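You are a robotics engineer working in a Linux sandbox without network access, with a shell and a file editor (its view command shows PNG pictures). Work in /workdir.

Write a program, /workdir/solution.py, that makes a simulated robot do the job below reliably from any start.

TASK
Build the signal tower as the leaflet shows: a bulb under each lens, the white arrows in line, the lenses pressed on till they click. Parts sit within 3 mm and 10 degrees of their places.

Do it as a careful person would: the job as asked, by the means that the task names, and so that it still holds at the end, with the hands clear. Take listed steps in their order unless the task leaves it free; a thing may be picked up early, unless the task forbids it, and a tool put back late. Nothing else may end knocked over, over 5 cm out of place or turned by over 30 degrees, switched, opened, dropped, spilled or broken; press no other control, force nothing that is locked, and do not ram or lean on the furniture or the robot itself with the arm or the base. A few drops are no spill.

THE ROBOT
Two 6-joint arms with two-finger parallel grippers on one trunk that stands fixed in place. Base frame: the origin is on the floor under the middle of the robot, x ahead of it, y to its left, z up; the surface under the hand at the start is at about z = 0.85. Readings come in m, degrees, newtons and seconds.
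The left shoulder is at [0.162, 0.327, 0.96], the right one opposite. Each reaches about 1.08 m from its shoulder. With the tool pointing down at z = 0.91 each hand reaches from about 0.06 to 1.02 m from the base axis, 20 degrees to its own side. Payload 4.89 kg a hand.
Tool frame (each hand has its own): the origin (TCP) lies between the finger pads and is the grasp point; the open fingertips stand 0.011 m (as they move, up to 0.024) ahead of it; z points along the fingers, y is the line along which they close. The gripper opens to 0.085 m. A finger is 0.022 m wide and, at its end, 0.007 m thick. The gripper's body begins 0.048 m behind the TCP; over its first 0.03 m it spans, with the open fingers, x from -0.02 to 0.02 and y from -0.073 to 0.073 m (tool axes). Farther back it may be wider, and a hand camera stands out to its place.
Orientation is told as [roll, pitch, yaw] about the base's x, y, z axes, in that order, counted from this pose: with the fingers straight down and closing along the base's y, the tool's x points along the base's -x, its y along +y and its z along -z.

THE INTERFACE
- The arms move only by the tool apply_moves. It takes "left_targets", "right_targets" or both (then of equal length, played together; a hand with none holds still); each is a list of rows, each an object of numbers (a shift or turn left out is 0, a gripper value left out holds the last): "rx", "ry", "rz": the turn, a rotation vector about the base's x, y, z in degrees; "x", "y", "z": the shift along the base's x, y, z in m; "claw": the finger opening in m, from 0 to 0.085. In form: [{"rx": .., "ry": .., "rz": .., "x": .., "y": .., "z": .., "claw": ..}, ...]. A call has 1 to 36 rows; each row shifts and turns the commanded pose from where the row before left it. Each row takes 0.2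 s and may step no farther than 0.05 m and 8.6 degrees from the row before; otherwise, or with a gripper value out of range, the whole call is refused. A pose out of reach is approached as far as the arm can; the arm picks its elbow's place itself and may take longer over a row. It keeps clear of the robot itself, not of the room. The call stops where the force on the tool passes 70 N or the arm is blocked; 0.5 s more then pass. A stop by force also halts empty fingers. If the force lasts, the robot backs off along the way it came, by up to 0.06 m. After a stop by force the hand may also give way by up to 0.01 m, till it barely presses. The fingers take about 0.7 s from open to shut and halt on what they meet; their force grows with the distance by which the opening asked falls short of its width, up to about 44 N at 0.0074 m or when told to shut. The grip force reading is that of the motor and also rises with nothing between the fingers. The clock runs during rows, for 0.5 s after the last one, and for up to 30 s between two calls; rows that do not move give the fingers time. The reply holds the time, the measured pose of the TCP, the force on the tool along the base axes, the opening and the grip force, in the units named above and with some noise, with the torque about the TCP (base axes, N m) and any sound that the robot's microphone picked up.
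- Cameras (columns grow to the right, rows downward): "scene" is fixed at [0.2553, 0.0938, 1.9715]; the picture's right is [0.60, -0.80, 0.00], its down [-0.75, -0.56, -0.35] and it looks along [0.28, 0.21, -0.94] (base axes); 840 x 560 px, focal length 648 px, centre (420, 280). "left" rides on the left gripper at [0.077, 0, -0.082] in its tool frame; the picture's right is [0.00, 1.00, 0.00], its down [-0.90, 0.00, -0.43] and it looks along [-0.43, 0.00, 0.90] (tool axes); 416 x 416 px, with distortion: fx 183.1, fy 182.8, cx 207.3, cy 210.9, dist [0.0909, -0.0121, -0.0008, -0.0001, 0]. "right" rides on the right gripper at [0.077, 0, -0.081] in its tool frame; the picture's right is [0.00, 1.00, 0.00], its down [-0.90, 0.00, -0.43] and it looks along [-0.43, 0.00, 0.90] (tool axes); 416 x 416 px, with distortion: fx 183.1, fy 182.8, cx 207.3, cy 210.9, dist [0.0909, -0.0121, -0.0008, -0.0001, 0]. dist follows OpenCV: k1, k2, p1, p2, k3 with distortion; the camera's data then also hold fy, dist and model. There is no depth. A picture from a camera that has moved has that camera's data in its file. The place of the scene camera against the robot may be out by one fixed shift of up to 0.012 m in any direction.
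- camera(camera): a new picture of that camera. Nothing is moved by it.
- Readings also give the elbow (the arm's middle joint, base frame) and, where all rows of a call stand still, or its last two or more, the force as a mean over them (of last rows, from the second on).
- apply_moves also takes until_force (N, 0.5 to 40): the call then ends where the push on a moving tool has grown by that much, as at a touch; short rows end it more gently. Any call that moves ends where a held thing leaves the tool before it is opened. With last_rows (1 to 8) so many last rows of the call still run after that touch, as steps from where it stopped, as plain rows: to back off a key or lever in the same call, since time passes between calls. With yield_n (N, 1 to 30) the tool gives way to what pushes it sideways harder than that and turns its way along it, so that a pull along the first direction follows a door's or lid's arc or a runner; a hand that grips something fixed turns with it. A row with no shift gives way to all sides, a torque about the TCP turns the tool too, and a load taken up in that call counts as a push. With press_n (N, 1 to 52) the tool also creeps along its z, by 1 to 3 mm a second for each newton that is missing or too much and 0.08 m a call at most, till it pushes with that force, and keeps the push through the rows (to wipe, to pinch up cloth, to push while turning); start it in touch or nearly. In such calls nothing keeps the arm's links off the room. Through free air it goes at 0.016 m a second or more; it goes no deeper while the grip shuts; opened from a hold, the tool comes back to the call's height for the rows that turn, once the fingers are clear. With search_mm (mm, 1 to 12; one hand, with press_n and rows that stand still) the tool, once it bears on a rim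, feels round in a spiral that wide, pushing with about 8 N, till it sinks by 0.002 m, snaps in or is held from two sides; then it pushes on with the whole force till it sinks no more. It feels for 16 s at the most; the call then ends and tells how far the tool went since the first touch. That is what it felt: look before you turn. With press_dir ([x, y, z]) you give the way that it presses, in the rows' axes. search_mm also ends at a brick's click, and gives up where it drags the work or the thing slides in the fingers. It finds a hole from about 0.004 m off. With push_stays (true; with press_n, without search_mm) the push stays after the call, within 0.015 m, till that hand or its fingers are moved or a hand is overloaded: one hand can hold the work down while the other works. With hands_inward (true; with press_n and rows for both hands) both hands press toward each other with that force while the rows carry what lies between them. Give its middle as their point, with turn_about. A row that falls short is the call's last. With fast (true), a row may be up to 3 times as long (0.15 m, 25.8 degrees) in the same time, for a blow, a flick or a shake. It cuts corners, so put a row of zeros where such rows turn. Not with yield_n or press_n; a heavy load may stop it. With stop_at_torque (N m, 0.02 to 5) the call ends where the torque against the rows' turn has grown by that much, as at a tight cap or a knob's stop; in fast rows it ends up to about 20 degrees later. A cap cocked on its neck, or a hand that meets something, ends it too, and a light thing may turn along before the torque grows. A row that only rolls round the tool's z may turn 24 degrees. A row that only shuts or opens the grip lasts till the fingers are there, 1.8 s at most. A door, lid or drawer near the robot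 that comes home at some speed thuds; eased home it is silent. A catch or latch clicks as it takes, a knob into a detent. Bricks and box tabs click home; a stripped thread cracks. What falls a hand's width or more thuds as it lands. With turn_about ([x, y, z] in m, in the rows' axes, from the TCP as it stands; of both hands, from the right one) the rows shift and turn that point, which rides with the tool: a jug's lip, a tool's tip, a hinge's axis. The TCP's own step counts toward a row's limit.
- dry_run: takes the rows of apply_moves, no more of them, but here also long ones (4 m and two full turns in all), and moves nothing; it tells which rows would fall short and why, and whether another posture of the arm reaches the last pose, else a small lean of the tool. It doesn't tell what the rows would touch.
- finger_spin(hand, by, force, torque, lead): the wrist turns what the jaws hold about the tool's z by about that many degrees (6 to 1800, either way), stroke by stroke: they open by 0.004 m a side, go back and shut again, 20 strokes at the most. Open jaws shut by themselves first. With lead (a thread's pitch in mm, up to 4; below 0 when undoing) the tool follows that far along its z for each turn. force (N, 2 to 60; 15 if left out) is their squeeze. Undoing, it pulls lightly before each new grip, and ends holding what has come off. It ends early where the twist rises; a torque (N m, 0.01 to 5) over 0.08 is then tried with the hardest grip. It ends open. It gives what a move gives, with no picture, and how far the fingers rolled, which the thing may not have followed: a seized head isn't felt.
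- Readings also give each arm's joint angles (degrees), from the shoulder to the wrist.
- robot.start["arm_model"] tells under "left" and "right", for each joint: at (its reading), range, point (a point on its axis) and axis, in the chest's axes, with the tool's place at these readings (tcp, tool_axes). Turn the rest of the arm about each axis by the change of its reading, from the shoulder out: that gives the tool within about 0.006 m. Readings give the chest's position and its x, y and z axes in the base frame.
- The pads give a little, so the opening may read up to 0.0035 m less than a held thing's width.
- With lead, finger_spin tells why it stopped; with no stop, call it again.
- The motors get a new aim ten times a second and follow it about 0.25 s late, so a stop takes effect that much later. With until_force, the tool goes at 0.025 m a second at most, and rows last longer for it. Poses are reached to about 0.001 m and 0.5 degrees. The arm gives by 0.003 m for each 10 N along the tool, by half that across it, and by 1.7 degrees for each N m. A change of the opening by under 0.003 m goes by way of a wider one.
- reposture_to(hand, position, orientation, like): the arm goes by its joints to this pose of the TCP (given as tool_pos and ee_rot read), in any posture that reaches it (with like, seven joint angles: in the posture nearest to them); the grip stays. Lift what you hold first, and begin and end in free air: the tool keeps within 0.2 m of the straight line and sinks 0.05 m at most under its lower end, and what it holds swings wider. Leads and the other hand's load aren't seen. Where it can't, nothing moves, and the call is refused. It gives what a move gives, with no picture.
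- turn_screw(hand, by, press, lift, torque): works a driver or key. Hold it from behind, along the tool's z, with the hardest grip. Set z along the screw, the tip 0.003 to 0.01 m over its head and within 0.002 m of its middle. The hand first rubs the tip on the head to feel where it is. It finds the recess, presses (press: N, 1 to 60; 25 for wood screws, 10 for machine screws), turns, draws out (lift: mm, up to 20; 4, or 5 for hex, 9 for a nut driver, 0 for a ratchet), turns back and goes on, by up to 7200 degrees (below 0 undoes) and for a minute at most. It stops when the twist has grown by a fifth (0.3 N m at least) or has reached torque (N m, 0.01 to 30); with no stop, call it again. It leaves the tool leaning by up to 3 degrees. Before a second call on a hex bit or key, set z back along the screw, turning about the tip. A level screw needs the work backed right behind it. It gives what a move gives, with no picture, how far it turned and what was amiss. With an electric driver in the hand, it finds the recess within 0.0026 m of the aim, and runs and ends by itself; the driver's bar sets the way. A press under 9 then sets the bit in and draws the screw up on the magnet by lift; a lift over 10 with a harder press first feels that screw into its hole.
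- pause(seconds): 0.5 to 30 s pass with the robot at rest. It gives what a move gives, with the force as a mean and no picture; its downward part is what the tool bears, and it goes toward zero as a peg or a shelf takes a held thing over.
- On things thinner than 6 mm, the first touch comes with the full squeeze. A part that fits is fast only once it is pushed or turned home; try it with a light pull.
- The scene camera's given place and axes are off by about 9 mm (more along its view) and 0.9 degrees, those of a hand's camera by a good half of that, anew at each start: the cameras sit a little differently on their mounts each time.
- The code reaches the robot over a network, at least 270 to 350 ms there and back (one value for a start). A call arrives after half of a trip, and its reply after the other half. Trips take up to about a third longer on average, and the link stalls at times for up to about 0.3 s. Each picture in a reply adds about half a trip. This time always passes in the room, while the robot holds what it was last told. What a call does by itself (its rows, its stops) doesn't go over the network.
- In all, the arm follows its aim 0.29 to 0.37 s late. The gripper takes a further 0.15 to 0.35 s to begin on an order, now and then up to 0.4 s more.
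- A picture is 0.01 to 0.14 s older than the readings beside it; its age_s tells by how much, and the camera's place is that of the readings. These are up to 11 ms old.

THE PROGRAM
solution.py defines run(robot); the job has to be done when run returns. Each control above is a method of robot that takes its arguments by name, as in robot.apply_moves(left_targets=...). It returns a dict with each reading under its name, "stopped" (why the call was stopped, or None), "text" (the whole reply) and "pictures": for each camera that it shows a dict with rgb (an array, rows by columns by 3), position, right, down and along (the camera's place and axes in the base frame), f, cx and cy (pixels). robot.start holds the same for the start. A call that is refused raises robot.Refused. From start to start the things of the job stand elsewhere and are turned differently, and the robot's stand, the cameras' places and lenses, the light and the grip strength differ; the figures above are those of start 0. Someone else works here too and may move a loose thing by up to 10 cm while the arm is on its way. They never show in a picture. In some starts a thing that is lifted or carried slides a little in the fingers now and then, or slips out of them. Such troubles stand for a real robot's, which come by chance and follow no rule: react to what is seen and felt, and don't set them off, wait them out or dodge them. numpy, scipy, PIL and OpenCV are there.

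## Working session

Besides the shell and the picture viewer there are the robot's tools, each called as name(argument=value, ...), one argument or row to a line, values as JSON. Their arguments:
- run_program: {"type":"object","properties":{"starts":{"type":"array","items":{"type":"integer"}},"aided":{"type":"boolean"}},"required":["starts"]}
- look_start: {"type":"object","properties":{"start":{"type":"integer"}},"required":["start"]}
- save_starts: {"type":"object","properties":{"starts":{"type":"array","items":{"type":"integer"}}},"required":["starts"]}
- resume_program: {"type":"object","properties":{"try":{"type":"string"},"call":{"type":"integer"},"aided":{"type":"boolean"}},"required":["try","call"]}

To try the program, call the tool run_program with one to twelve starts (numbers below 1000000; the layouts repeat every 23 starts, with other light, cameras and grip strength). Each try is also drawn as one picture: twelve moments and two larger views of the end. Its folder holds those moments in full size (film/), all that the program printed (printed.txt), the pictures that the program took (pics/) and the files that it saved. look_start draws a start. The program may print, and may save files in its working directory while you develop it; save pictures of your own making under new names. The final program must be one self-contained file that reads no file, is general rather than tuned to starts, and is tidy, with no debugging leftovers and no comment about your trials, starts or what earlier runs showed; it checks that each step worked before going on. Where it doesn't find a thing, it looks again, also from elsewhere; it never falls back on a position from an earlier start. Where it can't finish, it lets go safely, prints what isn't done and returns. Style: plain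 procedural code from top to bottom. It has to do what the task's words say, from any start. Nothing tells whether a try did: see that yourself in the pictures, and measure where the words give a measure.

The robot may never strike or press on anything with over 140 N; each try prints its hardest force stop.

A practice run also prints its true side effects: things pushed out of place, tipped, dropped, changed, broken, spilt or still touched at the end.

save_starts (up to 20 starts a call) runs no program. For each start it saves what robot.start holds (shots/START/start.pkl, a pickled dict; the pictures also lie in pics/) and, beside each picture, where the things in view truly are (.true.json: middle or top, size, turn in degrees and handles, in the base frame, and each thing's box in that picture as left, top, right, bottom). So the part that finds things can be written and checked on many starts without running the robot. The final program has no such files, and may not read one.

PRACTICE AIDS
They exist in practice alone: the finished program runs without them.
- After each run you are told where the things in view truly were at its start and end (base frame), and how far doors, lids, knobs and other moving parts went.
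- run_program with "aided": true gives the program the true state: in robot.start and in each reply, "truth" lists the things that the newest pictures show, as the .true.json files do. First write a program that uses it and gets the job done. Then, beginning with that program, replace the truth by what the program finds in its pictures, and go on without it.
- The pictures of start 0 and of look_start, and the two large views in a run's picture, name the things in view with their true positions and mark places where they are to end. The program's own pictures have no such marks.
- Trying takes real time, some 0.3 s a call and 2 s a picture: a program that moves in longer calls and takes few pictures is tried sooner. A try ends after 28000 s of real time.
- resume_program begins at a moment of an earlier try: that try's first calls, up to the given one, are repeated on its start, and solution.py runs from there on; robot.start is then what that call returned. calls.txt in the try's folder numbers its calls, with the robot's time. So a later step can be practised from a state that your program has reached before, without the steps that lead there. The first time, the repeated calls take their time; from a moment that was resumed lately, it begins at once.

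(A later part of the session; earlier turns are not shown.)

```bash
cd /workdir && cat src/a_head.py src/b_geom.py src/c_vision.py
```

```text
"""Builds the signal tower: bulb, green lens, bulb, orange lens, bulb, red lens."""
import itertools

import cv2
import numpy as np
from scipy.spatial.transform import Rotation

UP = np.array([0.0, 0.0, 1.0])
TOOL_DOWN = np.diag([-1.0, 1.0, -1.0])
HANDS = ("left", "right")
STEPS = ("bulb", "green", "bulb", "orange", "bulb", "red")
TABLE_HEIGHT = 0.85

# Every part is a body of revolution. An outline runs through points of
# (radius in mm, height in mm, material of the stretch that ends there).
NOTHING, BLACK, COLOUR, WHITE, GREY, SHADED = range(6)
CROWN = [(24.3, 0, BLACK), (20.8, 0, BLACK), (20.8, 6, BLACK), (19.8, 7, BLACK), (17, 7, BLACK), (17, 0, BLACK),
         (10.1, 0, BLACK), (10.1, 3, SHADED), (10.1, 7.9, WHITE), (7.5, 7.9, WHITE), (6.4, 7, WHITE),
         (6.4, 3, WHITE), (6.4, 0, SHADED), (0, 0, BLACK)]
SHELL = [(0, 37, BLACK), (21.5, 37, BLACK), (21.5, 32, BLACK), (21.5, 7.8, COLOUR), (21.5, 0, BLACK),
         (24.8, 0, BLACK), (24.8, 7.8, BLACK), (24.8, 32.6, COLOUR), (24.8, 39.4, BLACK)]
OPEN_LENS = SHELL + [(r, h + 40, m) for r, h, m in CROWN]
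OUTLINE = {
    "green": OPEN_LENS,
    "orange": OPEN_LENS,
    "red": SHELL + [(22.2, 42, BLACK), (0, 42, BLACK)],
    "bulb": [(0, 0, GREY), (5.9, 0, GREY), (5.9, 12, GREY), (7.9, 12, WHITE), (7.9, 26.3, WHITE),
             (6.4, 27, WHITE), (6.4, 29, COLOUR), (5.4, 30, COLOUR), (0, 30, COLOUR)],
    "foot": [(50, 0, BLACK), (50, 8, BLACK), (46, 12, BLACK), (12.5, 12, BLACK), (12.5, 43, GREY), (23, 43, BLACK),
             (24.8, 45.5, BLACK), (24.8, 74.5, BLACK)] + [(r, h + 75, m) for r, h, m in CROWN],
}
HUES = {"green": (110, 160), "orange": (15, 37), "red": (-20, 10), "bulb": (40, 66)}
HEIGHT = {kind: max(h for _, h, _ in line) / 1000 for kind, line in OUTLINE.items()}
RADIUS = {kind: max(r for r, _, _ in line) / 1000 for kind, line in OUTLINE.items()}
# Heights of the white arrows' broad ends and tips, in mm.
ARROWS = {"green": [(7, 1), (33, 39)], "orange": [(7, 1), (33, 39)], "red": [(7, 1)], "foot": [(67, 73.5)]}
FOOT_SEAT = 0.075
LENS_PITCH = 0.040
COLLAR = 0.008

# The kit board in its own frame: origin under the foot, x away from the foot's arrow.
BOARD_MIDDLE = np.array([-0.005, 0.0])
BOARD_HALF = np.array([0.08, 0.25])
BOARD_THICKNESS = 0.012
HOLDERS = [(-0.045, 0.11), (-0.045, 0.16), (-0.045, 0.21)]
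# The hand comes low only this near to the board; farther out it stays above ZONE_ROOF.
ZONE_FAR, ZONE_SIDE, ZONE_ROOF = 0.29, 0.44, 0.28


# ---------------------------------------------------------------- geometry

def unit(v):
    return v / (np.linalg.norm(v, axis=-1, keepdims=True) + 1e-12)


def turn(axis, degrees):
    return Rotation.from_rotvec(np.radians(degrees) * np.asarray(axis, float)).as_matrix()


def heading(degrees):
    return np.array([np.cos(np.radians(degrees)), np.sin(np.radians(degrees)), 0.0])


def azimuth(v):
    return np.degrees(np.arctan2(v[1], v[0]))


def wrap(degrees):
    return (degrees + 180) % 360 - 180


def angle_between(a, b):
    return np.degrees(np.arccos(np.clip(unit(a) @ unit(b), -1, 1)))


def frame_about(z, x=(0.8, 0.6, 0.01)):
    """Axes (as columns) with the given z and with x as near to the given one as may be."""
    z = unit(np.asarray(z, float))
    y = unit(np.cross(z, x))
    return np.column_stack([np.cross(y, z), y, z])


def make_part(kind, middle, axis=UP):
    """A part's z axis points to its top and, once 'arrow' is set, its x axis to its arrow."""
    return {"kind": kind, "middle": np.array(middle, float), "axes": frame_about(axis), "arrow": False}


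def half_height(kind, axis):
    return HEIGHT[kind] / 2 * abs(axis[2]) + RADIUS[kind] * np.hypot(axis[0], axis[1])


def to_board(job, points):
    return (points - job["board_origin"]) @ job["board_axes"]


def from_board(job, x, y, z=0.0):
    return job["board_origin"] + job["board_axes"] @ [x, y, z]


def outside_board(job, points):
    """Level distance from the board's edge; below zero over the board."""
    over = np.abs(to_board(job, points)[..., :2] - BOARD_MIDDLE) - BOARD_HALF
    return corner_distance(over[..., 0], over[..., 1])


def corner_distance(a, b):
    """Signed distance from the region where both a and b are below zero."""
    return np.hypot(np.maximum(a, 0), np.maximum(b, 0)) + np.minimum(np.maximum(a, b), 0)


# ---------------------------------------------------------------- pictures

def ramp(value, zero, one):
    return np.clip((value - zero) / (one - zero), 0, 1)


def make_view(job, camera, picture):
    """A picture scaled so that the table top is a neutral 1, with its camera's data."""
    rgb = picture["rgb"].astype(np.float32)
    sample = rgb[::4, ::4].reshape(-1, 3)
    sample = sample[sample.max(axis=1) < 253]
    ranked = sample[np.argsort(sample.min(axis=1))]
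    white = ranked[int(0.62 * len(ranked)):int(0.88 * len(ranked))].mean(axis=0)
    view = {"camera": camera, "rgb": rgb / white, "given_place": np.array(picture["position"], float),
            "given_axes": frame_about(picture["along"], picture["right"]),
            "focal": np.array([picture["f"], picture.get("fy", picture["f"])]),
            "centre": np.array([picture["cx"], picture["cy"]]),
            "dist": np.array(picture.get("dist", np.zeros(5)), float),
            "mount": job["mount"][camera], "fingers": np.zeros(rgb.shape[:2], np.float32)}
    if camera in HANDS:
        place, axes = job["camera"][camera]
        for low, high in hand_boxes(job["reply"][camera + "_finger_gap"]):
            corners = (np.array(list(itertools.product(*zip(low, high)))) - place) @ axes
            pixels = project(view, view["given_place"] + corners @ view["given_axes"].T)
            cv2.fillConvexPoly(view["fingers"], cv2.convexHull(np.round(pixels).astype(np.int32)), 1.0)
        view["fingers"] = cv2.dilate(view["fingers"], np.ones((3, 3)))
        view["fingers"][int(0.88 * rgb.shape[0]):] = 1
    return view


def take_view(job, camera):
    return make_view(job, camera, job["robot"].camera(camera=camera)["pictures"][camera])


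def camera_pose(view, change=0.0):
    """Where the camera really is: as given, corrected for how it sits on its mount."""
    mount = view["mount"] + change
    return (view["given_place"] + view["given_axes"] @ mount[:3],
            view["given_axes"] @ cv2.Rodrigues(mount[3:])[0])


def project(view, points, change=0.0):
    place, axes = camera_pose(view, change)
    seen = (points - place) @ axes
    depth = np.maximum(seen[..., 2], 1e-3)
    x, y = seen[..., 0] / depth, seen[..., 1] / depth
    k1, k2, p1, p2, k3 = view["dist"]
    rr = np.minimum(x * x + y * y, 3.0)
    gain = 1 + rr * (k1 + rr * (k2 + rr * k3)) + np.clip(2 * p1 * y + 2 * p2 * x, -0.1, 0.1)
    return np.stack([x * gain + p2 * rr, y * gain + p1 * rr], axis=-1) * view["focal"] + view["centre"]


def rays_through(view, pixels):
    flat = ((np.asarray(pixels, float) - view["centre"]) / view["focal"]).reshape(-1, 1, 2)
    flat = cv2.undistortPoints(flat, np.eye(3), view["dist"])[:, 0]
    return unit(np.c_[flat, np.ones(len(flat))]) @ camera_pose(view)[1].T


def sample(image, pixels, outside=0.0):
    """The image's values at any array of pixels."""
    flat = np.clip(pixels.reshape(-1, 2), -9, 9999).astype(np.float32)
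    padded = np.pad(flat, ((0, 256 - len(flat) % 256), (0, 0))).reshape(-1, 256, 2)
    values = cv2.remap(image, padded, None, cv2.INTER_LINEAR, borderValue=(outside,) * 4)
    return values.reshape((-1,) + image.shape[2:])[:len(flat)].reshape(pixels.shape[:-1] + image.shape[2:])


def in_sight(view, pixels):
    return sample(view["fingers"], pixels, 1.0) < 0.01


def brightness(rgb):
    return rgb @ np.float32([0.3, 0.55, 0.15])


def tint(rgb, kind):
    """How much of the part's colour a pixel holds."""
    r, g, b = rgb[..., 0], rgb[..., 1], rgb[..., 2]
    if kind == "green":
        return g - (r + b) / 2
    return r - (g + b) / 2 if kind == "red" else (r + g) / 2 - b


# ---------------------------------------------------------------- fitting the outlines to pictures

def eye_in_part(part, view):
    """The camera's place in the frame of the part's outline, in mm."""
    return 1000 * ((camera_pose(view)[0] - part["middle"]) @ part["axes"] + HEIGHT[part["kind"]] / 2 * UP)


def cast(kind, eye, rays):
    """The material that each ray meets first."""
    nearest, material = np.full(len(rays), np.inf), np.full(len(rays), NOTHING)
    rise = np.where(np.abs(rays[:, 2]) < 1e-9, 1e-9, rays[:, 2])
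    a, b, c = rays[:, 0] ** 2 + rays[:, 1] ** 2 + 1e-12, rays[:, :2] @ eye[:2], eye[:2] @ eye[:2]
    for (r0, h0, _), (r1, h1, stuff) in zip(OUTLINE[kind], OUTLINE[kind][1:]):
        if h0 == h1:
            t = (h0 - eye[2]) / rise
            rr = (a * t + 2 * b) * t + c
            hit = (rr - r0 ** 2) * (rr - r1 ** 2) <= 0
        else:
            slope = (r1 - r0) / (h1 - h0)
            at_eye = r0 + slope * (eye[2] - h0)
            qa, qb, qc = a - (slope * rise) ** 2, b - at_eye * slope * rise, c - at_eye ** 2
            root = qb * qb - qa * qc
            t = (-qb - np.sign(h1 - h0) * np.sqrt(np.maximum(root, 0))) / qa
            h = eye[2] + t * rise
            hit = (root > 0) & ((h - h0) * (h - h1) <= 0)
        hit &= (t > 0) & (t < nearest)
        nearest[hit], material[hit] = t[hit], stuff
    return material


def visible_edges(part, view):
    """Points where two materials meet in the view: place and crossing direction (part frame), materials."""
    kind, eye = part["kind"], eye_in_part(part, view)
    points, tangents = [], []
    for (r0, h0, _), (r1, h1, _) in zip(OUTLINE[kind], OUTLINE[kind][1:]):
        around = np.linspace(0, 2 * np.pi, int(14 * np.sqrt(r0)), endpoint=False)
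        heights = np.full(len(around), float(h0))
        if r0 == r1 and h1 > h0 and np.hypot(*eye[:2]) > r0:
            levels = np.arange(h0 + 1, h1, 0.45 * np.sqrt(r0))
            limbs = np.arctan2(eye[1], eye[0]) + np.arccos(r0 / np.hypot(*eye[:2])) * np.array([-1, 1])
            around, heights = np.r_[around, np.repeat(limbs, len(levels))], np.r_[heights, levels, levels]
        points.append(np.c_[r0 * np.cos(around), r0 * np.sin(around), heights])
        tangents.append(np.where((heights == h0)[:, None], np.c_[-np.sin(around), np.cos(around), 0 * around], UP))
    points = np.vstack(points)
    rays = unit(points - eye)
    across = unit(np.cross(rays, np.vstack(tangents)))
    probes = np.vstack([rays + pixels / view["focal"][0] * across for pixels in (-1.5, -0.02, 0.02, 1.5)])
    wide_before, before, after, wide_after = cast(kind, eye, probes).reshape(4, -1)
    keep = (before != after) & (wide_before == before) & (wide_after == after) & (before != SHADED) & (after != SHADED)
    return points[keep] / 1000 - HEIGHT[kind] / 2 * UP, across[keep], before[keep], after[keep]


def measure_edges(part, view, reach, held=False):
    """Looks for each expected edge within 'reach' pixels: points, normals, offsets found, weights."""
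    points, across, before, after = visible_edges(part, view)
    pixels = project(view, part["middle"] + points @ part["axes"].T)
    keep = in_sight(view, pixels) | (held & (before != NOTHING) & (after != NOTHING))
    points, across, before, after, pixels = (a[keep] for a in (points, across, before, after, pixels))
    places, across = part["middle"] + points @ part["axes"].T, across @ part["axes"].T
    along = project(view, places + 1e-3 * np.cross(across, places - camera_pose(view)[0])) - pixels
    normals = unit(along[:, ::-1] * [1, -1])
    normals *= np.sign(np.sum(normals * (project(view, places + 1e-4 * across) - pixels), axis=1))[:, None]

    shifts = np.arange(-reach - 1, reach + 1.01, 0.5)
    strips = sample(view["rgb"], pixels[:, None] + shifts[:, None] * normals[:, None])
    change = strips[:, 2:] - strips[:, :-2]
    lighter = ((before == BLACK) * 1.0 - (after == BLACK))[:, None]
    more_colour = ((after == COLOUR) * 1.0 - (before == COLOUR))[:, None]
    response = lighter * brightness(change) + more_colour * tint(change, part["kind"])
    response = np.where((lighter == 0) & (more_colour == 0), np.abs(brightness(change)), response)
    shifts = shifts[2:-2]
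    left, middle, right = response[:, :-2], response[:, 1:-1], response[:, 2:]
    peaks = np.where((middle >= left) & (middle > right), np.maximum(middle, 0), 0)
    best = np.arange(len(peaks)), np.argmax(np.sqrt(peaks) * np.exp(-0.5 * (shifts / reach) ** 2), axis=1)
    bend = np.minimum(left[best] - 2 * middle[best] + right[best], -1e-6)
    offsets = shifts[best[1]] + np.clip(0.25 * (left[best] - right[best]) / bend, -0.25, 0.25)
    return points, normals, offsets, ramp(peaks[best], 0.015, 0.09)


def moved(part, change):
    """The part shifted by change[:3] and turned about its middle by change[3:6]."""
    return dict(part, middle=part["middle"] + change[:3], axes=cv2.Rodrigues(change[3:6])[0] @ part["axes"])


def fit_edges(part, views, freedom=None, reaches=(5, 3, 2, 1.5), held=False):
    """Moves the part till its edges lie on the pictures' edges. Gives it and the share of edges matched.

    The columns of 'freedom' are the changes allowed, each at its likely size: a shift, a turn, and
    a change of the camera's mount, which is written back.
    """
    if freedom is None:
        freedom = freedoms(0.01 * np.eye(3), 0.3 * part["axes"].T[:2])
    total, matched = np.zeros(freedom.shape[1]), 0.0
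    for reach in reaches:
        slopes, offsets, weights = [], [], []
        for view in views:
            points, normals, found, weight = measure_edges(part, view, reach, held)
            along_normal = []
            for change in [np.zeros(12), *(0.01 * freedom.T)]:
                other = moved(part, change)
                pixels = project(view, other["middle"] + points @ other["axes"].T, change[6:])
                along_normal.append(np.sum(pixels * normals, axis=1))
            slopes.append((np.array(along_normal[1:]) - along_normal[0]).T / 0.01)
            offsets.append(found)
            weights.append(weight)
        slopes, offsets, weights = np.vstack(slopes), np.concatenate(offsets), np.concatenate(weights)
        if len(offsets) < 8:
            return part, 0.0
        step = np.zeros_like(total)
        for spread in reach * np.array([1, 0.6, 0.4, 0.3, 0.3]):
            weighted = slopes.T * (weights / (1 + ((offsets - slopes @ step) / spread) ** 2) ** 2) * 4
            step = np.linalg.solve(weighted @ slopes + np.eye(len(step)), weighted @ offsets - total)
        total += step
        part = moved(part, freedom @ step)
        views[0]["mount"] += (freedom @ step)[6:]
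        matched = np.mean(weights * (np.abs(offsets - slopes @ step) < 0.7))
    return part, matched


def freedoms(shifts=(), turns=(), mount=False):
    columns = [np.r_[shift, np.zeros(9)] for shift in shifts]
    columns += [np.r_[np.zeros(3), axis, np.zeros(6)] for axis in turns]
    if mount:
        columns += list(np.diag([0] * 6 + [0.004] * 3 + [0.008] * 3)[6:])
    return np.array(columns).T
```

```bash
cd /workdir && cat src/d_find.py src/e_motion.py
```

```text
# ---------------------------------------------------------------- finding things

def colour_map(view, kind):
    """How surely each pixel has the part's colour."""
    if kind not in view:
        hue, saturation, value = cv2.split(cv2.cvtColor(cv2.GaussianBlur(view["rgb"], (0, 0), 0.6), cv2.COLOR_RGB2HSV))
        low, high = HUES[kind]
        view[kind] = (ramp(np.abs(wrap(hue - (low + high) / 2)) - (high - low) / 2, 3, -1) * ramp(saturation, 0.13, 0.26)
                      * ramp(saturation * value, 0.04, 0.08)).astype(np.float32)
    return view[kind]


def likeness(part, view, places):
    """How much the view looks as if the part stood at each of the places (0 to 1), and whether it shows them."""
    kind, eye = part["kind"], eye_in_part(part, view)
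    pixels, middle = project(view, places), project(view, part["middle"])
    shown = in_sight(view, pixels)
    if not shown.any() or np.abs(middle - view["centre"]).max() > 1.2 * view["centre"].max():
        return np.zeros(len(places)), np.zeros(len(places), bool)
    corners = np.array(list(itertools.product((-1, 1), repeat=3))) * [RADIUS[kind], RADIUS[kind], HEIGHT[kind] / 2]
    half = int(min(90, np.abs(project(view, part["middle"] + corners @ part["axes"].T) - middle).max())) + 3
    patch = np.stack(np.meshgrid(*[np.arange(-half, half + 1)] * 2), axis=-1)
    material = cast(kind, eye, rays_through(view, middle + patch) @ part["axes"]).reshape(patch.shape[:2])
    window = cv2.dilate(np.float32(material != NOTHING), np.ones((3, 3)), iterations=2 + half // 15)
    shade = np.float32([0.65, 0.15, 0.4, 0.7, 0.55, 0.35])[material]
    shade = (shade - np.average(shade, weights=window)) * window
    coloured = np.float32(material == COLOUR)

    low = np.floor(pixels[shown].min(axis=0)) - 1
    size = np.ceil(pixels[shown].max(axis=0) - low).astype(int) + 2 + 2 * half

    def correlate(image, template):
        area = cv2.getRectSubPix(image, tuple(map(int, size)), tuple(low - half + (size - 1) / 2))
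        return sample(cv2.matchTemplate(area, np.float32(template), cv2.TM_CCORR), pixels - low)

    grey = np.minimum(brightness(view["rgb"]), 0.7)
    spread = correlate(grey ** 2, window) - correlate(grey, window) ** 2 / window.sum()
    score = correlate(grey, shade) / np.sqrt((np.abs(spread) + 0.002 * window.sum()) * np.sum(shade ** 2) + 1e-9)
    if kind != "foot":
        colour = colour_map(view, kind)
        overlap = 2 * correlate(colour, coloured) / (coloured.sum() + correlate(colour, window) + 2)
        score = overlap if kind == "bulb" else (score + overlap) / 2
    return score * shown, shown


def grid(xs, ys):
    return np.stack(np.meshgrid(xs, ys, [0.0], indexing="ij"), axis=-1)[:, :, 0]


def fit_loose(part, views, reaches=(5, 3, 2, 1.5)):
    """Fits a part at rest. A bulb is too faint to show a small tilt: it is taken to stand or to lie flat."""
    freedom = None
    if part["kind"] == "bulb":
        freedom = freedoms(np.diag([0.01, 0.01, 0.0006]), [0.3 * UP] if part["axes"][2, 2] < 0.7 else [])
    return fit_edges(part, views, freedom, reaches)


def agreement(part, views):
    """The part's likeness in each of the views that show it."""
    scores = [likeness(part, view, part["middle"][None]) for view in views]
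    return [score[0] for score, shown in scores if shown[0]]


def identify(job, kind, views, near, radius):
    """The part that best explains the views near a place, whichever way up it rests; None if there is none."""
    steps = np.arange(-radius, radius, 0.001 if kind == "bulb" else 0.002)
    spots = (grid(steps, steps) + [near[0], near[1], job["board_origin"][2]]).reshape(-1, 3)
    beyond = outside_board(job, spots)
    on_flange = np.linalg.norm(to_board(job, spots), axis=1) < RADIUS["foot"]
    spots = np.vstack([spots[beyond > -0.006], spots[beyond < 0.006] + BOARD_THICKNESS * UP,
                       spots[on_flange] + 2 * BOARD_THICKNESS * UP])
    axes = [UP] + [heading(degrees) for degrees in range(0, 360, 30)]
    if kind != "bulb":
        axes += [-UP] + [sign * turn(heading(degrees), 17) @ UP for degrees in range(0, 360, 60) for sign in (1, -1)]
    guesses = []
    for axis in axes:
        places = spots + half_height(kind, axis) * UP
        guess = make_part(kind, places.mean(axis=0), axis)
        total = sum(likeness(guess, view, places)[0] for view in views)
        guesses.append((total.max(), make_part(kind, places[total.argmax()], axis)))
    guesses.sort(key=lambda guess: -guess[0])
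    best, best_score = None, 0.0
    for _, guess in guesses[:4]:
        part, matched = fit_loose(guess, views, (3, 2, 2, 1.5))
        scores = agreement(part, views)
        if scores and max(scores) > 0.55 and matched > 0.3 and np.mean(scores) + matched > best_score:
            best, best_score = dict(part, score=np.mean(scores)), np.mean(scores) + matched
    return best


def find_arrow(part, views):
    """The part with its x axis through its white arrow, and how squarely that was seen; None if it wasn't."""
    kind = part["kind"]
    degrees = np.arange(360)
    outward = np.array([heading(d) for d in degrees]) @ part["axes"].T
    total, weight, facing = np.zeros(360), np.zeros(360), np.zeros(360)
    for view in views:
        grey, eye = brightness(view["rgb"]), camera_pose(view)[0]
        contrasts = []
        for broad, tip in ARROWS[kind]:
            heights = (broad + np.array([0.15, 0.35, 0.55]) * (tip - broad)) / 1000 - HEIGHT[kind] / 2
            ring = part["middle"] + 0.025 * outward + heights[:, None, None] * part["axes"][:, 2]
            pixels = project(view, ring)
            line = sample(grey, pixels).mean(axis=0)
            line = np.mean([np.roll(line, k) for k in range(-3, 4)], axis=0)
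            beside = np.maximum(np.roll(line, 14), np.roll(line, -14))
            contrasts.append((line - beside) / (line + beside + 0.1))
        square = np.sum(outward * unit(eye - ring[1]), axis=1) * in_sight(view, pixels[1])
        share = ramp(square, 0.1, 0.4)
        total += share * (np.min(contrasts, axis=0) + np.mean(contrasts, axis=0)) / 2
        weight += share
        facing = np.maximum(facing, square)
    score = total / (weight + 0.15)
    peak = score.argmax()
    if score[peak] < 0.13:
        return None, 0.0
    around = peak + np.arange(-8, 9)
    centre = np.average(around, weights=np.maximum(score[around % 360] - score[peak] / 2, 0))
    return dict(part, axes=part["axes"] @ turn(UP, centre), arrow=True, dbg=score), facing[peak]


def coloured_spots(job, kind, views):
    """Places near the board at which the views show the part's colour, the best supported first."""
    found = []
    for view in views:
        count, _, stats, middles = cv2.connectedComponentsWithStats(np.uint8(colour_map(view, kind) > 0.3))
        eye = camera_pose(view)[0]
        for area, ray in zip(stats[1:, cv2.CC_STAT_AREA], rays_through(view, np.nan_to_num(middles))[1:]):
            if ray[2] > -0.35:
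                continue
            distance = (job["board_origin"][2] + 0.025 - eye[2]) / ray[2]
            size = np.sqrt(area) * distance / view["focal"][0] / RADIUS[kind]
            x, y, _ = to_board(job, eye + distance * ray)
            if 0.3 < size < 3 and -0.4 < x < ZONE_FAR and abs(y) < ZONE_SIDE:
                found.append((eye + distance * ray, min(size, 1.5)))
    spots = []
    while found:
        groups = [[f for f in found if np.linalg.norm(f[0] - place) < RADIUS[kind] + 0.015] for place, _ in found]
        group = max(groups, key=lambda members: sum(size for _, size in members))
        spots.append(np.mean([place for place, _ in group], axis=0))
        found = [f for f in found if not any(f is member for member in group)]
    return spots


def find_parts(job, views):
    """All loose parts that the views show."""
    parts = []
    for kind in dict.fromkeys(STEPS[job["done"]:]):
        wanted = STEPS[job["done"]:].count(kind)
        found = [identify(job, kind, views, spot, 0.03) for spot in coloured_spots(job, kind, views)[:wanted + 3]]
        for part in sorted(filter(None, found), key=lambda part: -part["score"]):
            taken = [other["middle"] for other in parts if other["kind"] == kind]
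            apart = min(np.linalg.norm((part["middle"] - place)[:2]) for place in taken + [seat_of(job)])
            if len(taken) < wanted and apart > 0.02 and part["score"] > (0.2 if kind == "bulb" else 0.4):
                parts.append(part)
    return parts


def find_clutter(job, views):
    """Dark, tall things round the board as upright cylinders: columns that no two views see through."""
    cell = 0.003
    cells = job["board_origin"] + grid(np.arange(-0.25, ZONE_FAR + 0.06, cell),
                                       np.arange(-ZONE_SIDE, ZONE_SIDE, cell)) @ job["board_axes"].T
    light = [cv2.morphologyEx(np.float32(view["rgb"].min(axis=2) > 0.4), cv2.MORPH_OPEN, np.ones((5, 5)))
             for view in views]
    standing = np.linalg.norm(to_board(job, cells), axis=2) > RADIUS["foot"] + 0.01
    heights = np.zeros(standing.shape)
    for height in np.arange(0.025, ZONE_ROOF, 0.005):
        pixels = [project(view, cells[standing] + height * UP) for view in views]
        seen = sum(in_sight(view, at) for view, at in zip(views, pixels))
        through = sum(sample(image, at) > 0.5 for image, at in zip(light, pixels))
        standing[standing] = (through <= seen // 5) & ((seen >= 2) | (height > 0.07))
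        heights[standing] = height + 0.003
    depth = cv2.distanceTransform(np.pad(np.uint8(heights > 0.085), 1), cv2.DIST_L2, 5)[1:-1, 1:-1] * cell
    clutter = []
    while depth.max() > 0.012:
        best = np.unravel_index(depth.argmax(), depth.shape)
        covered = np.linalg.norm(cells - cells[best], axis=2) <= depth[best]
        top = job["board_origin"][2] + np.percentile(heights[covered], 30)
        clutter.append((*cells[best][:2], depth[best] + 0.002, top))
        depth[covered] = 0
    return clutter


def find_boards(views):
    """Likely poses (place, degrees) of the kit board: a grey oblong with the black foot in its middle."""
    cell = 0.005
    cells = grid(np.arange(0.1, 1.3, cell), np.arange(-1.0, 1.0, cell)) + (TABLE_HEIGHT + BOARD_THICKNESS) * UP
    around = grid(*[np.arange(-60, 61) * cell] * 2)
    from_middle = np.linalg.norm(around, axis=2)
    greys, darks, lights = [], [], []
    for view in views:
        pixels = project(view, cells)
        grey, shown = sample(brightness(view["rgb"]), pixels), in_sight(view, pixels)
        grey = grey / np.maximum(cv2.blur(cv2.morphologyEx(grey, cv2.MORPH_CLOSE, np.ones((51, 51))), (15, 15)), 0.6)
        darks.append(ramp(grey, 0.42, 0.3) * shown)
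        lights.append(ramp(grey, 0.72, 0.86) * shown)
        greys.append(shown - darks[-1] - lights[-1])
    grey, dark, light = (np.float32(np.max(maps, axis=0)) for maps in (greys, darks, lights))

    def share(image, region):
        return cv2.filter2D(image, -1, np.float32(region) / region.sum(), borderType=cv2.BORDER_CONSTANT)

    scores, angles = [], np.arange(0, 180, 3)
    for degrees in angles:
        beyond = (np.abs(around @ turn(UP, degrees))[..., :2] - BOARD_HALF).max(axis=2)
        scores.append(share(grey, (beyond < 0) & (from_middle > 0.06)) * share(light, (beyond > 0) & (beyond < 0.03)))
    score, boards = np.max(scores, axis=0) * share(dark, from_middle < 0.045), []
    while len(boards) < 3 and score.max() > 0.08:
        best = np.unravel_index(score.argmax(), score.shape)
        boards.append((cells[best], angles[np.argmax(np.array(scores)[(slice(None), *best)])], score.max()))
        score[np.linalg.norm(cells - cells[best], axis=2) < 0.08] = 0
    return boards


# ---------------------------------------------------------------- reach and clearance

def arm_measures(start, hand):
    model = start["arm_model"][hand]
    point = np.array(model["point"])
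    across = np.array(model["axis"][1])
    links = [np.linalg.norm(np.cross(point[i + 1] - point[i], across)) for i in (2, 3)]
    wrist = point[4] + across * ((point[6] - point[4]) @ across)
    forward = np.array(model["axis"][5])
    step = (point[6] - wrist) @ forward
    return {"base": point[0] + start["chest position"], "length": sum(links), "wrist": abs(step),
            "offset": (point[6] - point[0]) @ across,
            "tool": np.linalg.norm(model["tcp"] - (wrist + step * forward))}


def posture(job, place, pointing):
    """The wrist for a tool at 'place': spare reach, the tool's x at zero roll, and the wrist's joints."""
    arm = job["arm"][job["hand"]]
    last = place - arm["tool"] * pointing
    out = last - arm["base"]
    span = max(np.hypot(out[0], out[1]), 0.15)
    across = heading(azimuth(out) - np.degrees(np.arcsin(arm["offset"] / span)) + 90)
    back = unit(np.cross(across, pointing))
    middle = last + arm["wrist"] * back
    first = middle - arm["offset"] * across
    stretch = np.linalg.norm(first - arm["base"])
    spare = min(arm["length"] - 0.008 - stretch, stretch - 0.19, span - 0.21)
    return spare, back, np.array([last, last - 0.04 * pointing, middle, middle + 0.04 * back, first])


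def roll_of(back, axes):
    return np.degrees(np.arctan2(-back @ axes[:, 1], back @ axes[:, 0]))


def spare_reach(job, place, axes):
    spare, back, _ = posture(job, place, axes[:, 2])
    return spare if abs(roll_of(back, axes)) < 168 else -1.0


def fingertip(opening):
    """How far the fingertips stand ahead of the TCP."""
    return np.sqrt(0.057 ** 2 - (opening / 2 - 0.0055) ** 2) - 0.0327


def hand_boxes(opening):
    """The fingers and the palm as boxes (low corner, high corner) in the tool frame."""
    g, t = opening / 2, fingertip(opening)
    boxes = [((-0.02, -0.042, -0.103), (0.02, 0.042, -0.05))]
    for x, y0, y1, z0, z1 in [(0.011, g, g + 0.007, t - 0.038, t),
                              (0.011, g + 0.007, g + 0.015, t - 0.045, t - 0.006),
                              (0.014, g + 0.001, g + 0.036, t - 0.056, t - 0.042),
                              (0.02, g, g + 0.016, t - 0.07, t - 0.04),
                              (0.014, g + 0.016, max(g + 0.036, 0.058), -0.06, t - 0.056),
                              (0.014, 0.04, 0.072, -0.095, -0.055)]:
        boxes += [((-x, y0, z0), (x, y1, z1)), ((-x, -y1, z0), (x, -y0, z1))]
    return np.array(boxes)


def hand_spheres(opening, load=None):
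    """The hand and its load as rows of (x, y, z, radius) in the tool frame."""
    spheres = [(0, 0, z, 0.04) for z in np.arange(-0.12, -0.24, -0.025)]
    spheres += [(0.085, 0, -0.102, 0.021), (0.06, 0, -0.116, 0.012)]
    for low, high in [*hand_boxes(opening), np.array([(-0.056, -0.02, -0.125), (-0.03, 0.02, -0.087)])]:
        counts = np.maximum(2, np.ceil((high - low) / 0.02).astype(int) + 1)
        spheres += [(*p, 0) for p in itertools.product(*map(np.linspace, low, high, counts))]
    if load:
        for degrees, side in itertools.product(range(0, 360, 45), (-0.5, 0.5)):
            rim = RADIUS[load["kind"]] * heading(degrees) + side * HEIGHT[load["kind"]] * UP
            spheres.append((*(load["middle"] + load["axes"] @ rim), 0))
    return np.array(spheres)


def seat_of(job):
    """The middle of the face on which the next bulb and lens sit."""
    return from_board(job, 0, 0, BOARD_THICKNESS + FOOT_SEAT + LENS_PITCH * (job["done"] // 2))


def obstacles(job, without=None):
    """All that stands on the table, as upright cylinders (x, y, radius, top)."""
    x, y, seat = seat_of(job)
    board_top = job["board_origin"][2] + BOARD_THICKNESS
    posts = [(x, y, RADIUS["foot"], board_top + 0.011), (x, y, 0.025, seat), (x, y, 0.021, seat + COLLAR)]
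    if job["done"] % 2:
        posts.append((x, y, RADIUS["bulb"], seat + HEIGHT["bulb"]))
    posts += [(*from_board(job, *spot)[:2], 0.012, board_top + 0.008) for spot in HOLDERS]
    for part in job["parts"]:
        if part is not without:
            kind, axis = part["kind"], part["axes"][:, 2]
            radius = np.hypot(RADIUS[kind], HEIGHT[kind] / 2 * min(1, 3 * np.hypot(axis[0], axis[1])))
            posts.append((*part["middle"][:2], radius, part["middle"][2] + half_height(kind, axis)))
    return np.array(posts + job["clutter"])


def post_distance(posts, points):
    beside = np.hypot(points[:, :1] - posts[:, 0], points[:, 1:2] - posts[:, 1]) - posts[:, 2]
    return corner_distance(beside, points[:, 2:] - posts[:, 3]).min(axis=1)


def clearance(job, place, axes, spheres, posts):
    """The least gaps of hand and wrist: to the table and board, and to the things on them."""
    wrist = posture(job, place, axes[:, 2])[2]
    points = np.vstack([place + spheres[:, :3] @ axes.T, wrist])
    radii = np.r_[spheres[:, 3], 0.055, 0.055, 0.06, 0.06, 0.075]
    local = to_board(job, points)
    ground = np.minimum(local[:, 2], corner_distance(outside_board(job, points), local[:, 2] - BOARD_THICKNESS))
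    inside = np.minimum(ZONE_FAR - local[:, 0], ZONE_SIDE - np.abs(local[:, 1]))
    things = np.minimum(post_distance(posts, points), corner_distance(inside, local[:, 2] - ZONE_ROOF))
    behind_fingers = np.r_[spheres[:, 2] < -0.03, [True] * len(wrist)]
    return (ground - radii - 0.008 * behind_fingers).min(), (things - radii - 0.004 * behind_fingers).min()


# ---------------------------------------------------------------- moving

def tool_pose(job):
    reply, hand = job["reply"], job["hand"]
    axes = Rotation.from_euler("xyz", reply[hand + "_ee_rot"], degrees=True).as_matrix() @ TOOL_DOWN
    return np.array(reply[hand + "_tool_pos"]), axes


def finger_gap(job):
    return job["reply"][job["hand"] + "_finger_gap"]


def send(job, rows, **options):
    """Plays rows on the working hand and notes what was heard. False if they were stopped."""
    for first in range(0, len(rows), 36):
        reply = job["robot"].apply_moves(**{job["hand"] + "_targets": rows[first:first + 36]}, **options)
        job["reply"] = reply
        job["heard"] += " " + str(reply.get("heard") or "")
        if reply["stopped"]:
            return False
    return True


def still(count):
    return [{"x": 0.0}] * count


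def rows_through(poses):
    rows = []
    for (p0, a0), (p1, a1) in zip(poses, poses[1:]):
        change = np.r_[p1 - p0, Rotation.from_matrix(a1 @ a0.T).as_rotvec(degrees=True)]
        rows.append(dict(zip(("x", "y", "z", "rx", "ry", "rz"), map(float, change))))
    return rows


def poses_between(job, start, goal, step, gentle=False):
    """Poses on a straight line after 'start', with the wrist rolling the way that its joint allows."""
    (p0, a0), (p1, a1) = start, goal
    r0, r1 = (roll_of(posture(job, p, a[:, 2])[1], a) for p, a in (start, goal))
    count = int(max(np.linalg.norm(p1 - p0) / step, angle_between(a0[:, 0], a1[:, 0]) / 8)) + 1
    while True:
        shares = np.arange(1, count + 1.0)
        if gentle:
            shares = np.r_[shares[:-1], count - 0.45, count - 0.12, count]
        poses = []
        for s in shares / count:
            place, pointing = p0 + s * (p1 - p0), unit(a0[:, 2] + s * (a1[:, 2] - a0[:, 2]))
            back = posture(job, place, pointing)[1]
            poses.append((place, frame_about(pointing, back) @ turn(UP, r0 + s * (r1 - r0))))
        turns = [np.trace(a.T @ b) for (_, a), (_, b) in zip([start] + poses, poses)]
        if min(turns) > 1 + 2 * np.cos(np.radians(8.4)):
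            return poses
        count += 1 + count // 8


def glide(job, place, axes, step=0.02, rest=1, **options):
    """A straight move with no regard to obstacles. False if it was stopped."""
    start = tool_pose(job)
    poses = poses_between(job, start, (place, axes), step, gentle=True)
    return send(job, rows_through([start] + poses) + still(rest), **options)


def settle(job, place, axes):
    """Takes out what is left of the error in the tool's pose."""
    for _ in range(3):
        if np.linalg.norm(tool_pose(job)[0] - place) < 0.0005:
            break
        glide(job, place, axes, step=0.005)


def set_opening(job, opening):
    if abs(finger_gap(job) - opening) > 0.003:
        send(job, [{"claw": float(opening)}] + still(1))


def route(job, goal, without=None):
    """Corners of a clear way to the goal pose: straight if possible, else over the top."""
    start = tool_pose(job)
    spheres, posts = hand_spheres(finger_gap(job), job["load"]), obstacles(job, without)
    ends = [(pose[0], min(clearance(job, *pose, spheres, posts)) - 0.002) for pose in (start, goal)]
    least_spare = min(0.0, posture(job, start[0], start[1][:, 2])[0]) - 0.003
    base = job["arm"][job["hand"]]["base"]

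    def raised(pose, height):
        place = np.r_[pose[0][:2], max(height, pose[0][2])]
        while np.linalg.norm((place - base)[:2]) > 0.6 and posture(job, place, pose[1][:, 2])[0] < 0.005:
            place = place - 0.005 * unit((place - base) * [1, 1, 0])
        return place, pose[1]

    def is_clear(pose):
        need = min([0.022] + [gap + 0.2 * max(0, np.linalg.norm(pose[0] - end) - 0.1)
                              + 0.3 * np.linalg.norm((pose[0] - end)[:2]) for end, gap in ends])
        return (posture(job, pose[0], pose[1][:, 2])[0] > least_spare
                and min(clearance(job, *pose, spheres, posts)) > need)

    lowest = min(start[0][2], goal[0][2])
    for height in np.arange(lowest, max(lowest, job["board_origin"][2] + 0.4) + 0.01, 0.025):
        corners = [start]
        for corner in (raised(start, height), raised(goal, height)):
            if min(np.linalg.norm(corner[0] - end) for end, _ in ends) > 0.004:
                corners.append(corner)
        corners.append(goal)
        if all(is_clear(pose) for a, b in zip(corners, corners[1:]) for pose in poses_between(job, a, b, 0.012)):
            return corners
    return None


def travel(job, place, axes, without=None):
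    """Moves the hand to a pose, clear of everything. False if it did not get there."""
    corners = route(job, (place, axes), without)
    if corners is None:
        return False
    poses = corners[:1]
    for a, b in zip(corners, corners[1:]):
        poses += poses_between(job, a, b, 0.03 if job["load"] else 0.04, gentle=True)
    send(job, rows_through(poses) + still(1))
    reached, reached_axes = tool_pose(job)
    return np.linalg.norm(reached - place) < 0.008 and angle_between(reached_axes[:, 0], axes[:, 0]) < 3


def park(job):
    """Takes the working hand up and back in front of its own shoulder."""
    base = job["arm"][job["hand"]]["base"]
    return travel(job, base + [0.32, 0.13 * np.sign(base[1]), 0.26], TOOL_DOWN)


def look_at(job, target, bearing, elevation=50, distance=0.16, slack=180):
    """Takes a picture of a point from as nearly the wanted direction as reach and room allow."""
    camera_place, camera_axes = job["camera"][job["hand"]]
    spheres, posts = hand_spheres(finger_gap(job), job["load"]), obstacles(job)
    choices = itertools.product(range(-180, 180, 15), (0, -12, 12, 24), (0, -25, 25), (1, 1.2, 1.5, 2))
    for aside, higher, cant, farther in sorted(
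            choices, key=lambda c: abs(c[0]) + 1.5 * abs(c[1]) + 0.7 * abs(c[2]) + 90 * (c[3] - 1)):
        if abs(aside) > slack:
            continue
        left = heading(bearing + aside + 90)
        along = turn(left, elevation + higher) @ heading(bearing + aside)
        axes = turn(along, cant) @ frame_about(along, left) @ camera_axes.T
        place = target - distance * farther * along - axes @ camera_place
        if (spare_reach(job, place, axes) > 0.005 and min(clearance(job, place, axes, spheres, posts)) > 0.016
                and travel(job, place, axes)):
            return take_view(job, job["hand"])
    return None
```

```bash
cd /workdir && for f in dev/ds.py dev/e3.py dev/t2.py dev/t4.py dev/t5.py dev/t6.py dev/mont.py ls.py; do echo "### $f"; cat $f; done
```

```text
### dev/ds.py
import sys,glob,pickle,types,numpy as np,cv2,time
sys.path.insert(0,'/workdir/dev')
from mont import mont,lab
np.set_printoptions(precision=2,suppress=True,linewidth=200)
s=types.ModuleType('s')
for f in sorted(glob.glob('/workdir/src/*.py')): exec(compile(open(f).read(),f,'exec'),s.__dict__)
def load(n):
    D=pickle.load(open(f'/workdir/runs/007_start{n}/log.pkl','rb')); st=D['start']
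    job=dict(reply=st,load=None,done=0,parts=[],clutter=[],arm={h:s.arm_measures(st,h) for h in s.HANDS},camera={},mount={c:np.zeros(6) for c in('left','right','scene')})
    for h in s.HANDS:
        job['hand']=h; p,R=s.tool_pose(job); c=st['pictures'][h]
        job['camera'][h]=(R.T@(c['position']-p),R.T@s.frame_about(c['along'],c['right']))
    job['board_origin']=D['origin']; job['board_axes']=s.turn(s.UP,D['yaw'])
    job['hand']=D['log'][0]['hand']
    try: job['mount'][job['hand']]+=pickle.load(open('/workdir/dev/mounts.pkl','rb'))[n]
    except Exception: pass
    V=[]
    for e in D['log']:
        job['reply']=e['reply']; v=s.make_view(job,e['hand'],e['pic']); v.update(tag=e['tag'],truth=e['truth'],target=e.get('target'),raw=e['pic']['rgb']); V.append(v)
    return job,V,D
NS=(2,3,6,10,15,16,17,19)
def overlay(v,part,size=330,half=None,text=''):
    c=s.project(v,part['middle']); d=np.linalg.norm(part['middle']-s.camera_pose(v)[0])
    half=half or v['focal'][0]*np.hypot(s.RADIUS[part['kind']],s.HEIGHT[part['kind']]/2)/d*1.3+3
    k=size/2/half; M=np.array([[k,0,size/2-k*c[0]],[0,k,size/2-k*c[1]]])
    im=cv2.warpAffine((np.clip(v['rgb']*.7,0,1)**.75*255).astype(np.uint8),M,(size,size),flags=cv2.INTER_CUBIC)
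    P=s.visible_edges(part,v)[0]
    for u in s.project(v,part['middle']+P@part['axes'].T): cv2.circle(im,tuple(np.round((M@[*u,1])*16).astype(int)),12,(255,0,255),-1,cv2.LINE_AA,4)
    return lab(im,text)
### dev/e3.py
import pickle
LOG=[]
def take_view(job,hand):
    r=job['robot'].camera(camera=hand)
    LOG.append(dict(tag=job['tag'],hand=hand,pic=r['pictures'][hand],truth=r['truth'],reply={k:v for k,v in job['reply'].items() if k not in('pictures','truth')}))
    for t in r['truth']: note(job,t)
    return r
def note(job,t):
    n=t['name']
    if n=='bulb' or 'lens' in n:
        k=n.split()[0]
        for p in job['parts']:
            if p['kind']==k and (k!='bulb' or np.linalg.norm(p['middle']-t['centre'])<0.02):
                p['middle']=np.array(t['centre']); return
        job['parts'].append(make_part(k,t['centre']))
def run(robot):
    st=robot.start
    job=dict(robot=robot,reply=st,heard='',load=None,done=0,parts=[],clutter=[],arm={h:arm_measures(st,h) for h in HANDS},camera={},tag='')
    print(job['arm'])
    for h in HANDS:
        job['hand']=h; p,R=tool_pose(job); c=st['pictures'][h]
        job['camera'][h]=(R.T@(c['position']-p),R.T@frame_about(c['along'],c['right']))
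    for t in st['truth']: note(job,t)
    g=[t for t in st['truth'] if t['name']=='green lens'][0]['centre']
    f=[t for t in st['truth'] if t['name']=='tower foot']
    if f: c,y=f[0]['centre'],f[0]['yaw']+90
    else: c,y={-0.375:((0.813,-0.148),-45),-0.261:((0.813,-0.078),-45),-0.145:((0.813,-0.007),-45),0.229:((0.63,0.37),0)}[g[1]]
    job['board_origin']=np.array([c[0],c[1],0.85]); job['board_axes']=turn(UP,y)
    job['clutter']=[(*from_board(job,*q)[:2],0.025,0.97) for q in [(0.13,-0.053),(0.182,-0.106),(0.18,0),(0.232,-0.051),(0.229,0.054),(0.283,0.108)]]
    order=sorted(HANDS,key=lambda h:np.linalg.norm(job['arm'][h]['base']-job['board_origin']))
    job['hand']=order[1]; print('park',park(job)); job['hand']=order[0]
    job['tag']='survey'
    for u,v,b in ((-0.04,0.2,0),(-0.04,0,0),(-0.04,-0.2,0),(0.12,-0.08,70),(0.12,0.08,-70)):
        print('survey',look_at(job,from_board(job,u,v),y+b,65,0.36) is not None,job['reply']['time'])
    job['tag']='foot'
    for b,e,d in ((-90,65,0.15),(-45,45,0.22),(0,35,0.13),(45,80,0.16),(90,60,0.15)):
        print('foot',look_at(job,seat_of(job),y+b,e,d) is not None,job['reply']['time'],job['reply'][job['hand']+'_ee_rot'])
    p,R=tool_pose(job); p=p+[0.01,0.01,0.02]
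    for i in range(4):
        glide(job,p,R,step=0.01); print('  err',np.round((tool_pose(job)[0]-p)*1000,1),np.round(Rotation.from_matrix(tool_pose(job)[1]@R.T).as_rotvec(degrees=True),1))
    for i,part in enumerate(list(job['parts'])):
        job['tag']=part['kind']+str(i)
        b0=azimuth(part['middle']-job['arm'][job['hand']]['base'])
        for b in ((-45,45) if part['kind']=='bulb' else (-120,0,120))[::1 if i%2 else -1]:
            ok=look_at(job,part['middle'],b0+b) is not None
            if ok: LOG[-1]['target']=part['middle']
            print(job['tag'],b,ok,job['reply']['time'],job['reply'][job['hand']+'_ee_rot'],job['reply']['stopped'])
    park(job)
    job['tag']='scene'; take_view(job,'scene')
    pickle.dump(dict(log=LOG,start=st,origin=job['board_origin'],yaw=y),open('log.pkl','wb'))
### dev/t2.py
from ds import *
from scipy.optimize import least_squares
ims=[];M={};acc={}
for n in NS:
    job,V,D=load(n); mo=job['mount'][job['hand']]; mo*=0
    vs=[v for v in V if v['tag'] in('foot','survey')]
    true=D['origin']+[0,0,0.012+0.0415]
    foot=s.make_part('foot',true+[0.003,-0.002,0]); t=time.time()
    obs=[]
    g=np.stack(np.meshgrid(*[np.arange(-.03,.03,.001)]*2),-1).reshape(-1,2)
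    for v in vs:
        P=foot['middle']+g@v['given_axes'].T[:2]; sc,sh=s.likeness(foot,v,P); i=sc.argmax(); 
        if sc[i]>.5: obs.append((v,s.project(v,P[i])))
        print('%.2f'%sc[i],end=' ')
    x=least_squares(lambda x:np.concatenate([s.project(v,foot['middle']+x[:3]*[.02,.02,.003],x[3:]*([.004]*3+[.008]*3))-u for v,u in obs]+[x]),np.zeros(9),loss='soft_l1').x
    foot['middle']+=x[:3]*[.02,.02,.003]; mo+=x[3:]*([.004]*3+[.008]*3)
    foot,m=s.fit_edges(foot,vs,s.freedoms(np.eye(3)*0.01,mount=True),reaches=(5,4,3,2,1.5,1.5))
    M[n]=mo.copy()
    print('\n',n,(foot['middle']-true)*1000,'%.2f'%m,mo[:3]*1000,np.degrees(mo[3:]),'%.1fs'%(time.time()-t))
    print('    per view',[np.round((s.fit_edges(foot,[v],s.freedoms(v['given_axes'].T*0.01),reaches=(2,1.5))[0]['middle']-foot['middle'])@v['given_axes']*1000,1).tolist() for v in vs])
    for v in vs[5:]:
        P,N,o,w=s.measure_edges(foot,v,2.5)
        X=foot['middle']+P@foot['axes'].T; u=s.project(v,X)
        dr=np.sum((s.project(v,X+1e-3*s.unit(P*[1,1,0])@foot['axes'].T)-u)*N,1); dh=np.sum((s.project(v,X+1e-3*s.UP)-u)*N,1)
        for p,a,b,oo,ww in zip(P,dr,dh,o,w):
            r=round(np.hypot(*p[:2])*1000,1);h=round(p[2]*1000+41.5,1)
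            if not any(abs(r-x)<.01 and abs(h-y)<.01 for x,y,_ in s.OUTLINE['foot']): h='limb'
            if ww>.5: acc.setdefault((r,h),[]).append((a,b,oo))
    f0=vs[0]['focal'].copy(); out=[]
    for k in (.98,.99,1,1.01,1.02):
        for v in vs: v['focal']=f0*k
        mo[:]=M[n]; out.append(s.fit_edges(foot,vs,s.freedoms(np.eye(3)*0.01,mount=True),reaches=(3,2,1.5,1.5))[1])
    print('    focal',np.array(out))
for k,a in acc.items():
    a=np.array(a); x=np.linalg.solve(a[:,:2].T@a[:,:2]+np.eye(2),a[:,:2].T@a[:,2]); print(*k,len(a),x,'%.2f'%np.std(a[:,2]-a[:,:2]@x))
pickle.dump(M,open('/workdir/dev/mounts.pkl','wb'))
### dev/t4.py
from ds import *
import json
for n in list(range(23))+[23,24,25,26,33,42,46,56,65,1000]:
    st=pickle.load(open(f'/workdir/shots/{n}/start.pkl','rb'))
    job=dict(reply=st,mount={'scene':np.zeros(6)})
    t=time.time(); B=s.find_boards([s.make_view(job,'scene',st['pictures']['scene'])])
    f=[t for c in('scene','left','right') for t in json.load(open(f'/workdir/shots/{n}/pics/000_{c}.true.json'))['things'] if 'foot' in t['name']]
    print(n,f[0]['centre'][:2] if f else '',*['%.3f %.3f %d %.2f |'%(*b[0][:2],b[1],b[2]) for b in B],'%.1fs'%(time.time()-t))
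### dev/t5.py
from ds import *
for n in NS:
    job,V,D=load(n); t0=time.time()
    vs=[v for v in V if v['tag'] in('survey','foot')]
    C=s.find_clutter(job,vs); t1=time.time()
    print(n,'clutter',[tuple(int(x) for x in (*s.to_board(job,np.array([c[0],c[1],0]))[:2]*1000,c[2]*1000,c[3]*1000-850)) for c in C],'%.1fs'%(t1-t0))
    P=s.find_parts(job,vs[:5]); T=[t for v in vs[:5] for t in v['truth']]
    o=[]
    for p in P:
        t=min((t for t in T if t['name'].startswith(p['kind'])),key=lambda t:np.linalg.norm(t['centre']-p['middle']))
        o.append('%s %.1f %d/%d s%.2f'%(p['kind'],np.linalg.norm(t['centre']-p['middle'])*1000,s.angle_between(p['axes'][:,2],s.UP),t['tilt'],p['score']))
    print('   ',' | '.join(o),'%.1fs'%(time.time()-t1))
### dev/t6.py
from ds import *
ims=[]
for n in (10,):
    job,V,D=load(n)
    for v in [V[i] for i in (1,3,4)]:
        ims.append(v['raw']); g=v['rgb'].min(2); ims.append(cv2.applyColorMap(np.uint8(np.clip(np.floor(g*10)/10,0,1)*255),cv2.COLORMAP_TURBO)[...,::-1])
for n in (2,25,18):
    st=pickle.load(open(f'/workdir/shots/{n}/start.pkl','rb'))
    v=s.make_view(dict(mount={'scene':np.zeros(6)}),'scene',st['pictures']['scene'])
    cells = s.grid(np.arange(0.1, .932, .002), np.arange(0,.832,.002)) + .862 * s.UP
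    g=s.sample(s.brightness(v['rgb']),s.project(v,cells))
    ims.append(cv2.applyColorMap(np.uint8(np.clip(np.floor(g*10)/10,0,1)*255),cv2.COLORMAP_TURBO)[...,::-1])
ims[-1][-12:]=cv2.applyColorMap(np.uint8(np.floor(np.linspace(0,1.09,ims[-1].shape[1])*10)/10*255)[None],cv2.COLORMAP_TURBO)[...,::-1]
mont(ims[:6]+ims[6:7]+ims[8:],4,'/workdir/v/a.png')
### dev/mont.py
import pickle,sys,cv2,numpy as np
def mont(ims,cols,out):
    h=max(i.shape[0] for i in ims); w=max(i.shape[1] for i in ims)
    W=np.zeros((h*((len(ims)+cols-1)//cols),w*cols,3),np.uint8)
    for k,i in enumerate(ims): W[k//cols*h:k//cols*h+i.shape[0],k%cols*w:k%cols*w+i.shape[1]]=i
    cv2.imwrite(out,W[...,::-1])
def lab(im,t):
    im=np.ascontiguousarray(im).copy(); cv2.putText(im,str(t),(4,14),0,0.5,(255,255,0),1); return im
### ls.py
import pickle,json,sys
for s in map(int,sys.argv[1:]):
    d=pickle.load(open(f'shots/{s}/start.pkl','rb'));P=d['pictures']
    print('==',s,d['left_tool_pos'],d['right_tool_pos'],P['scene']['position'],P['scene']['along'],P['scene']['f'],P['left']['f'],P['left']['cx'],P['left']['dist'][:2],P['left']['position']-d['left_tool_pos'],P['left']['along'],P['left']['right'])
    seen={}
    for c in ['scene','left','right']:
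        for t in json.load(open(f'shots/{s}/pics/000_{c}.true.json'))['things']:
            seen.setdefault((t['name'],tuple(t.get('centre',[]))),[t,''])[1]+=c[0] if 'box' in t else ''
    print('  '+'; '.join(f"{n[:6]} {c} y{t.get('yaw')} t{t.get('tilt')} {w}" for (n,c),(t,w) in seen.items() if any(k in n for k in ['bulb','lens','foot','board'])))
```

View /workdir/start0/pics/000_scene.png

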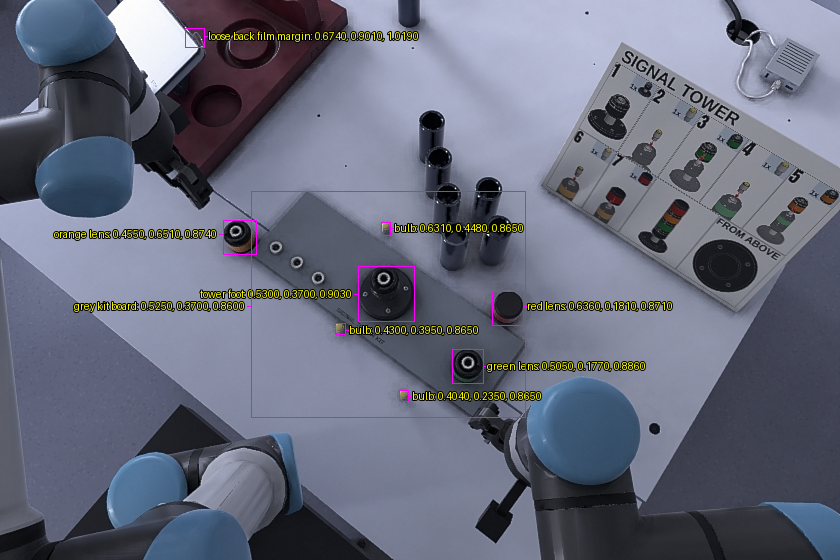

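```bash
cd /workdir && python3 ls.py | head -120; ls shots/0 shots/0/pics; ls runs/007_start2
```

```text
shots/0:
pics
start.pkl

shots/0/pics:
000_left.json
000_left.png
000_left.true.json
000_right.json
000_right.png
000_right.true.json
000_scene.json
000_scene.png
000_scene.true.json
calls.txt
film
film.png
log.pkl
pics
printed.txt
solution.py
```

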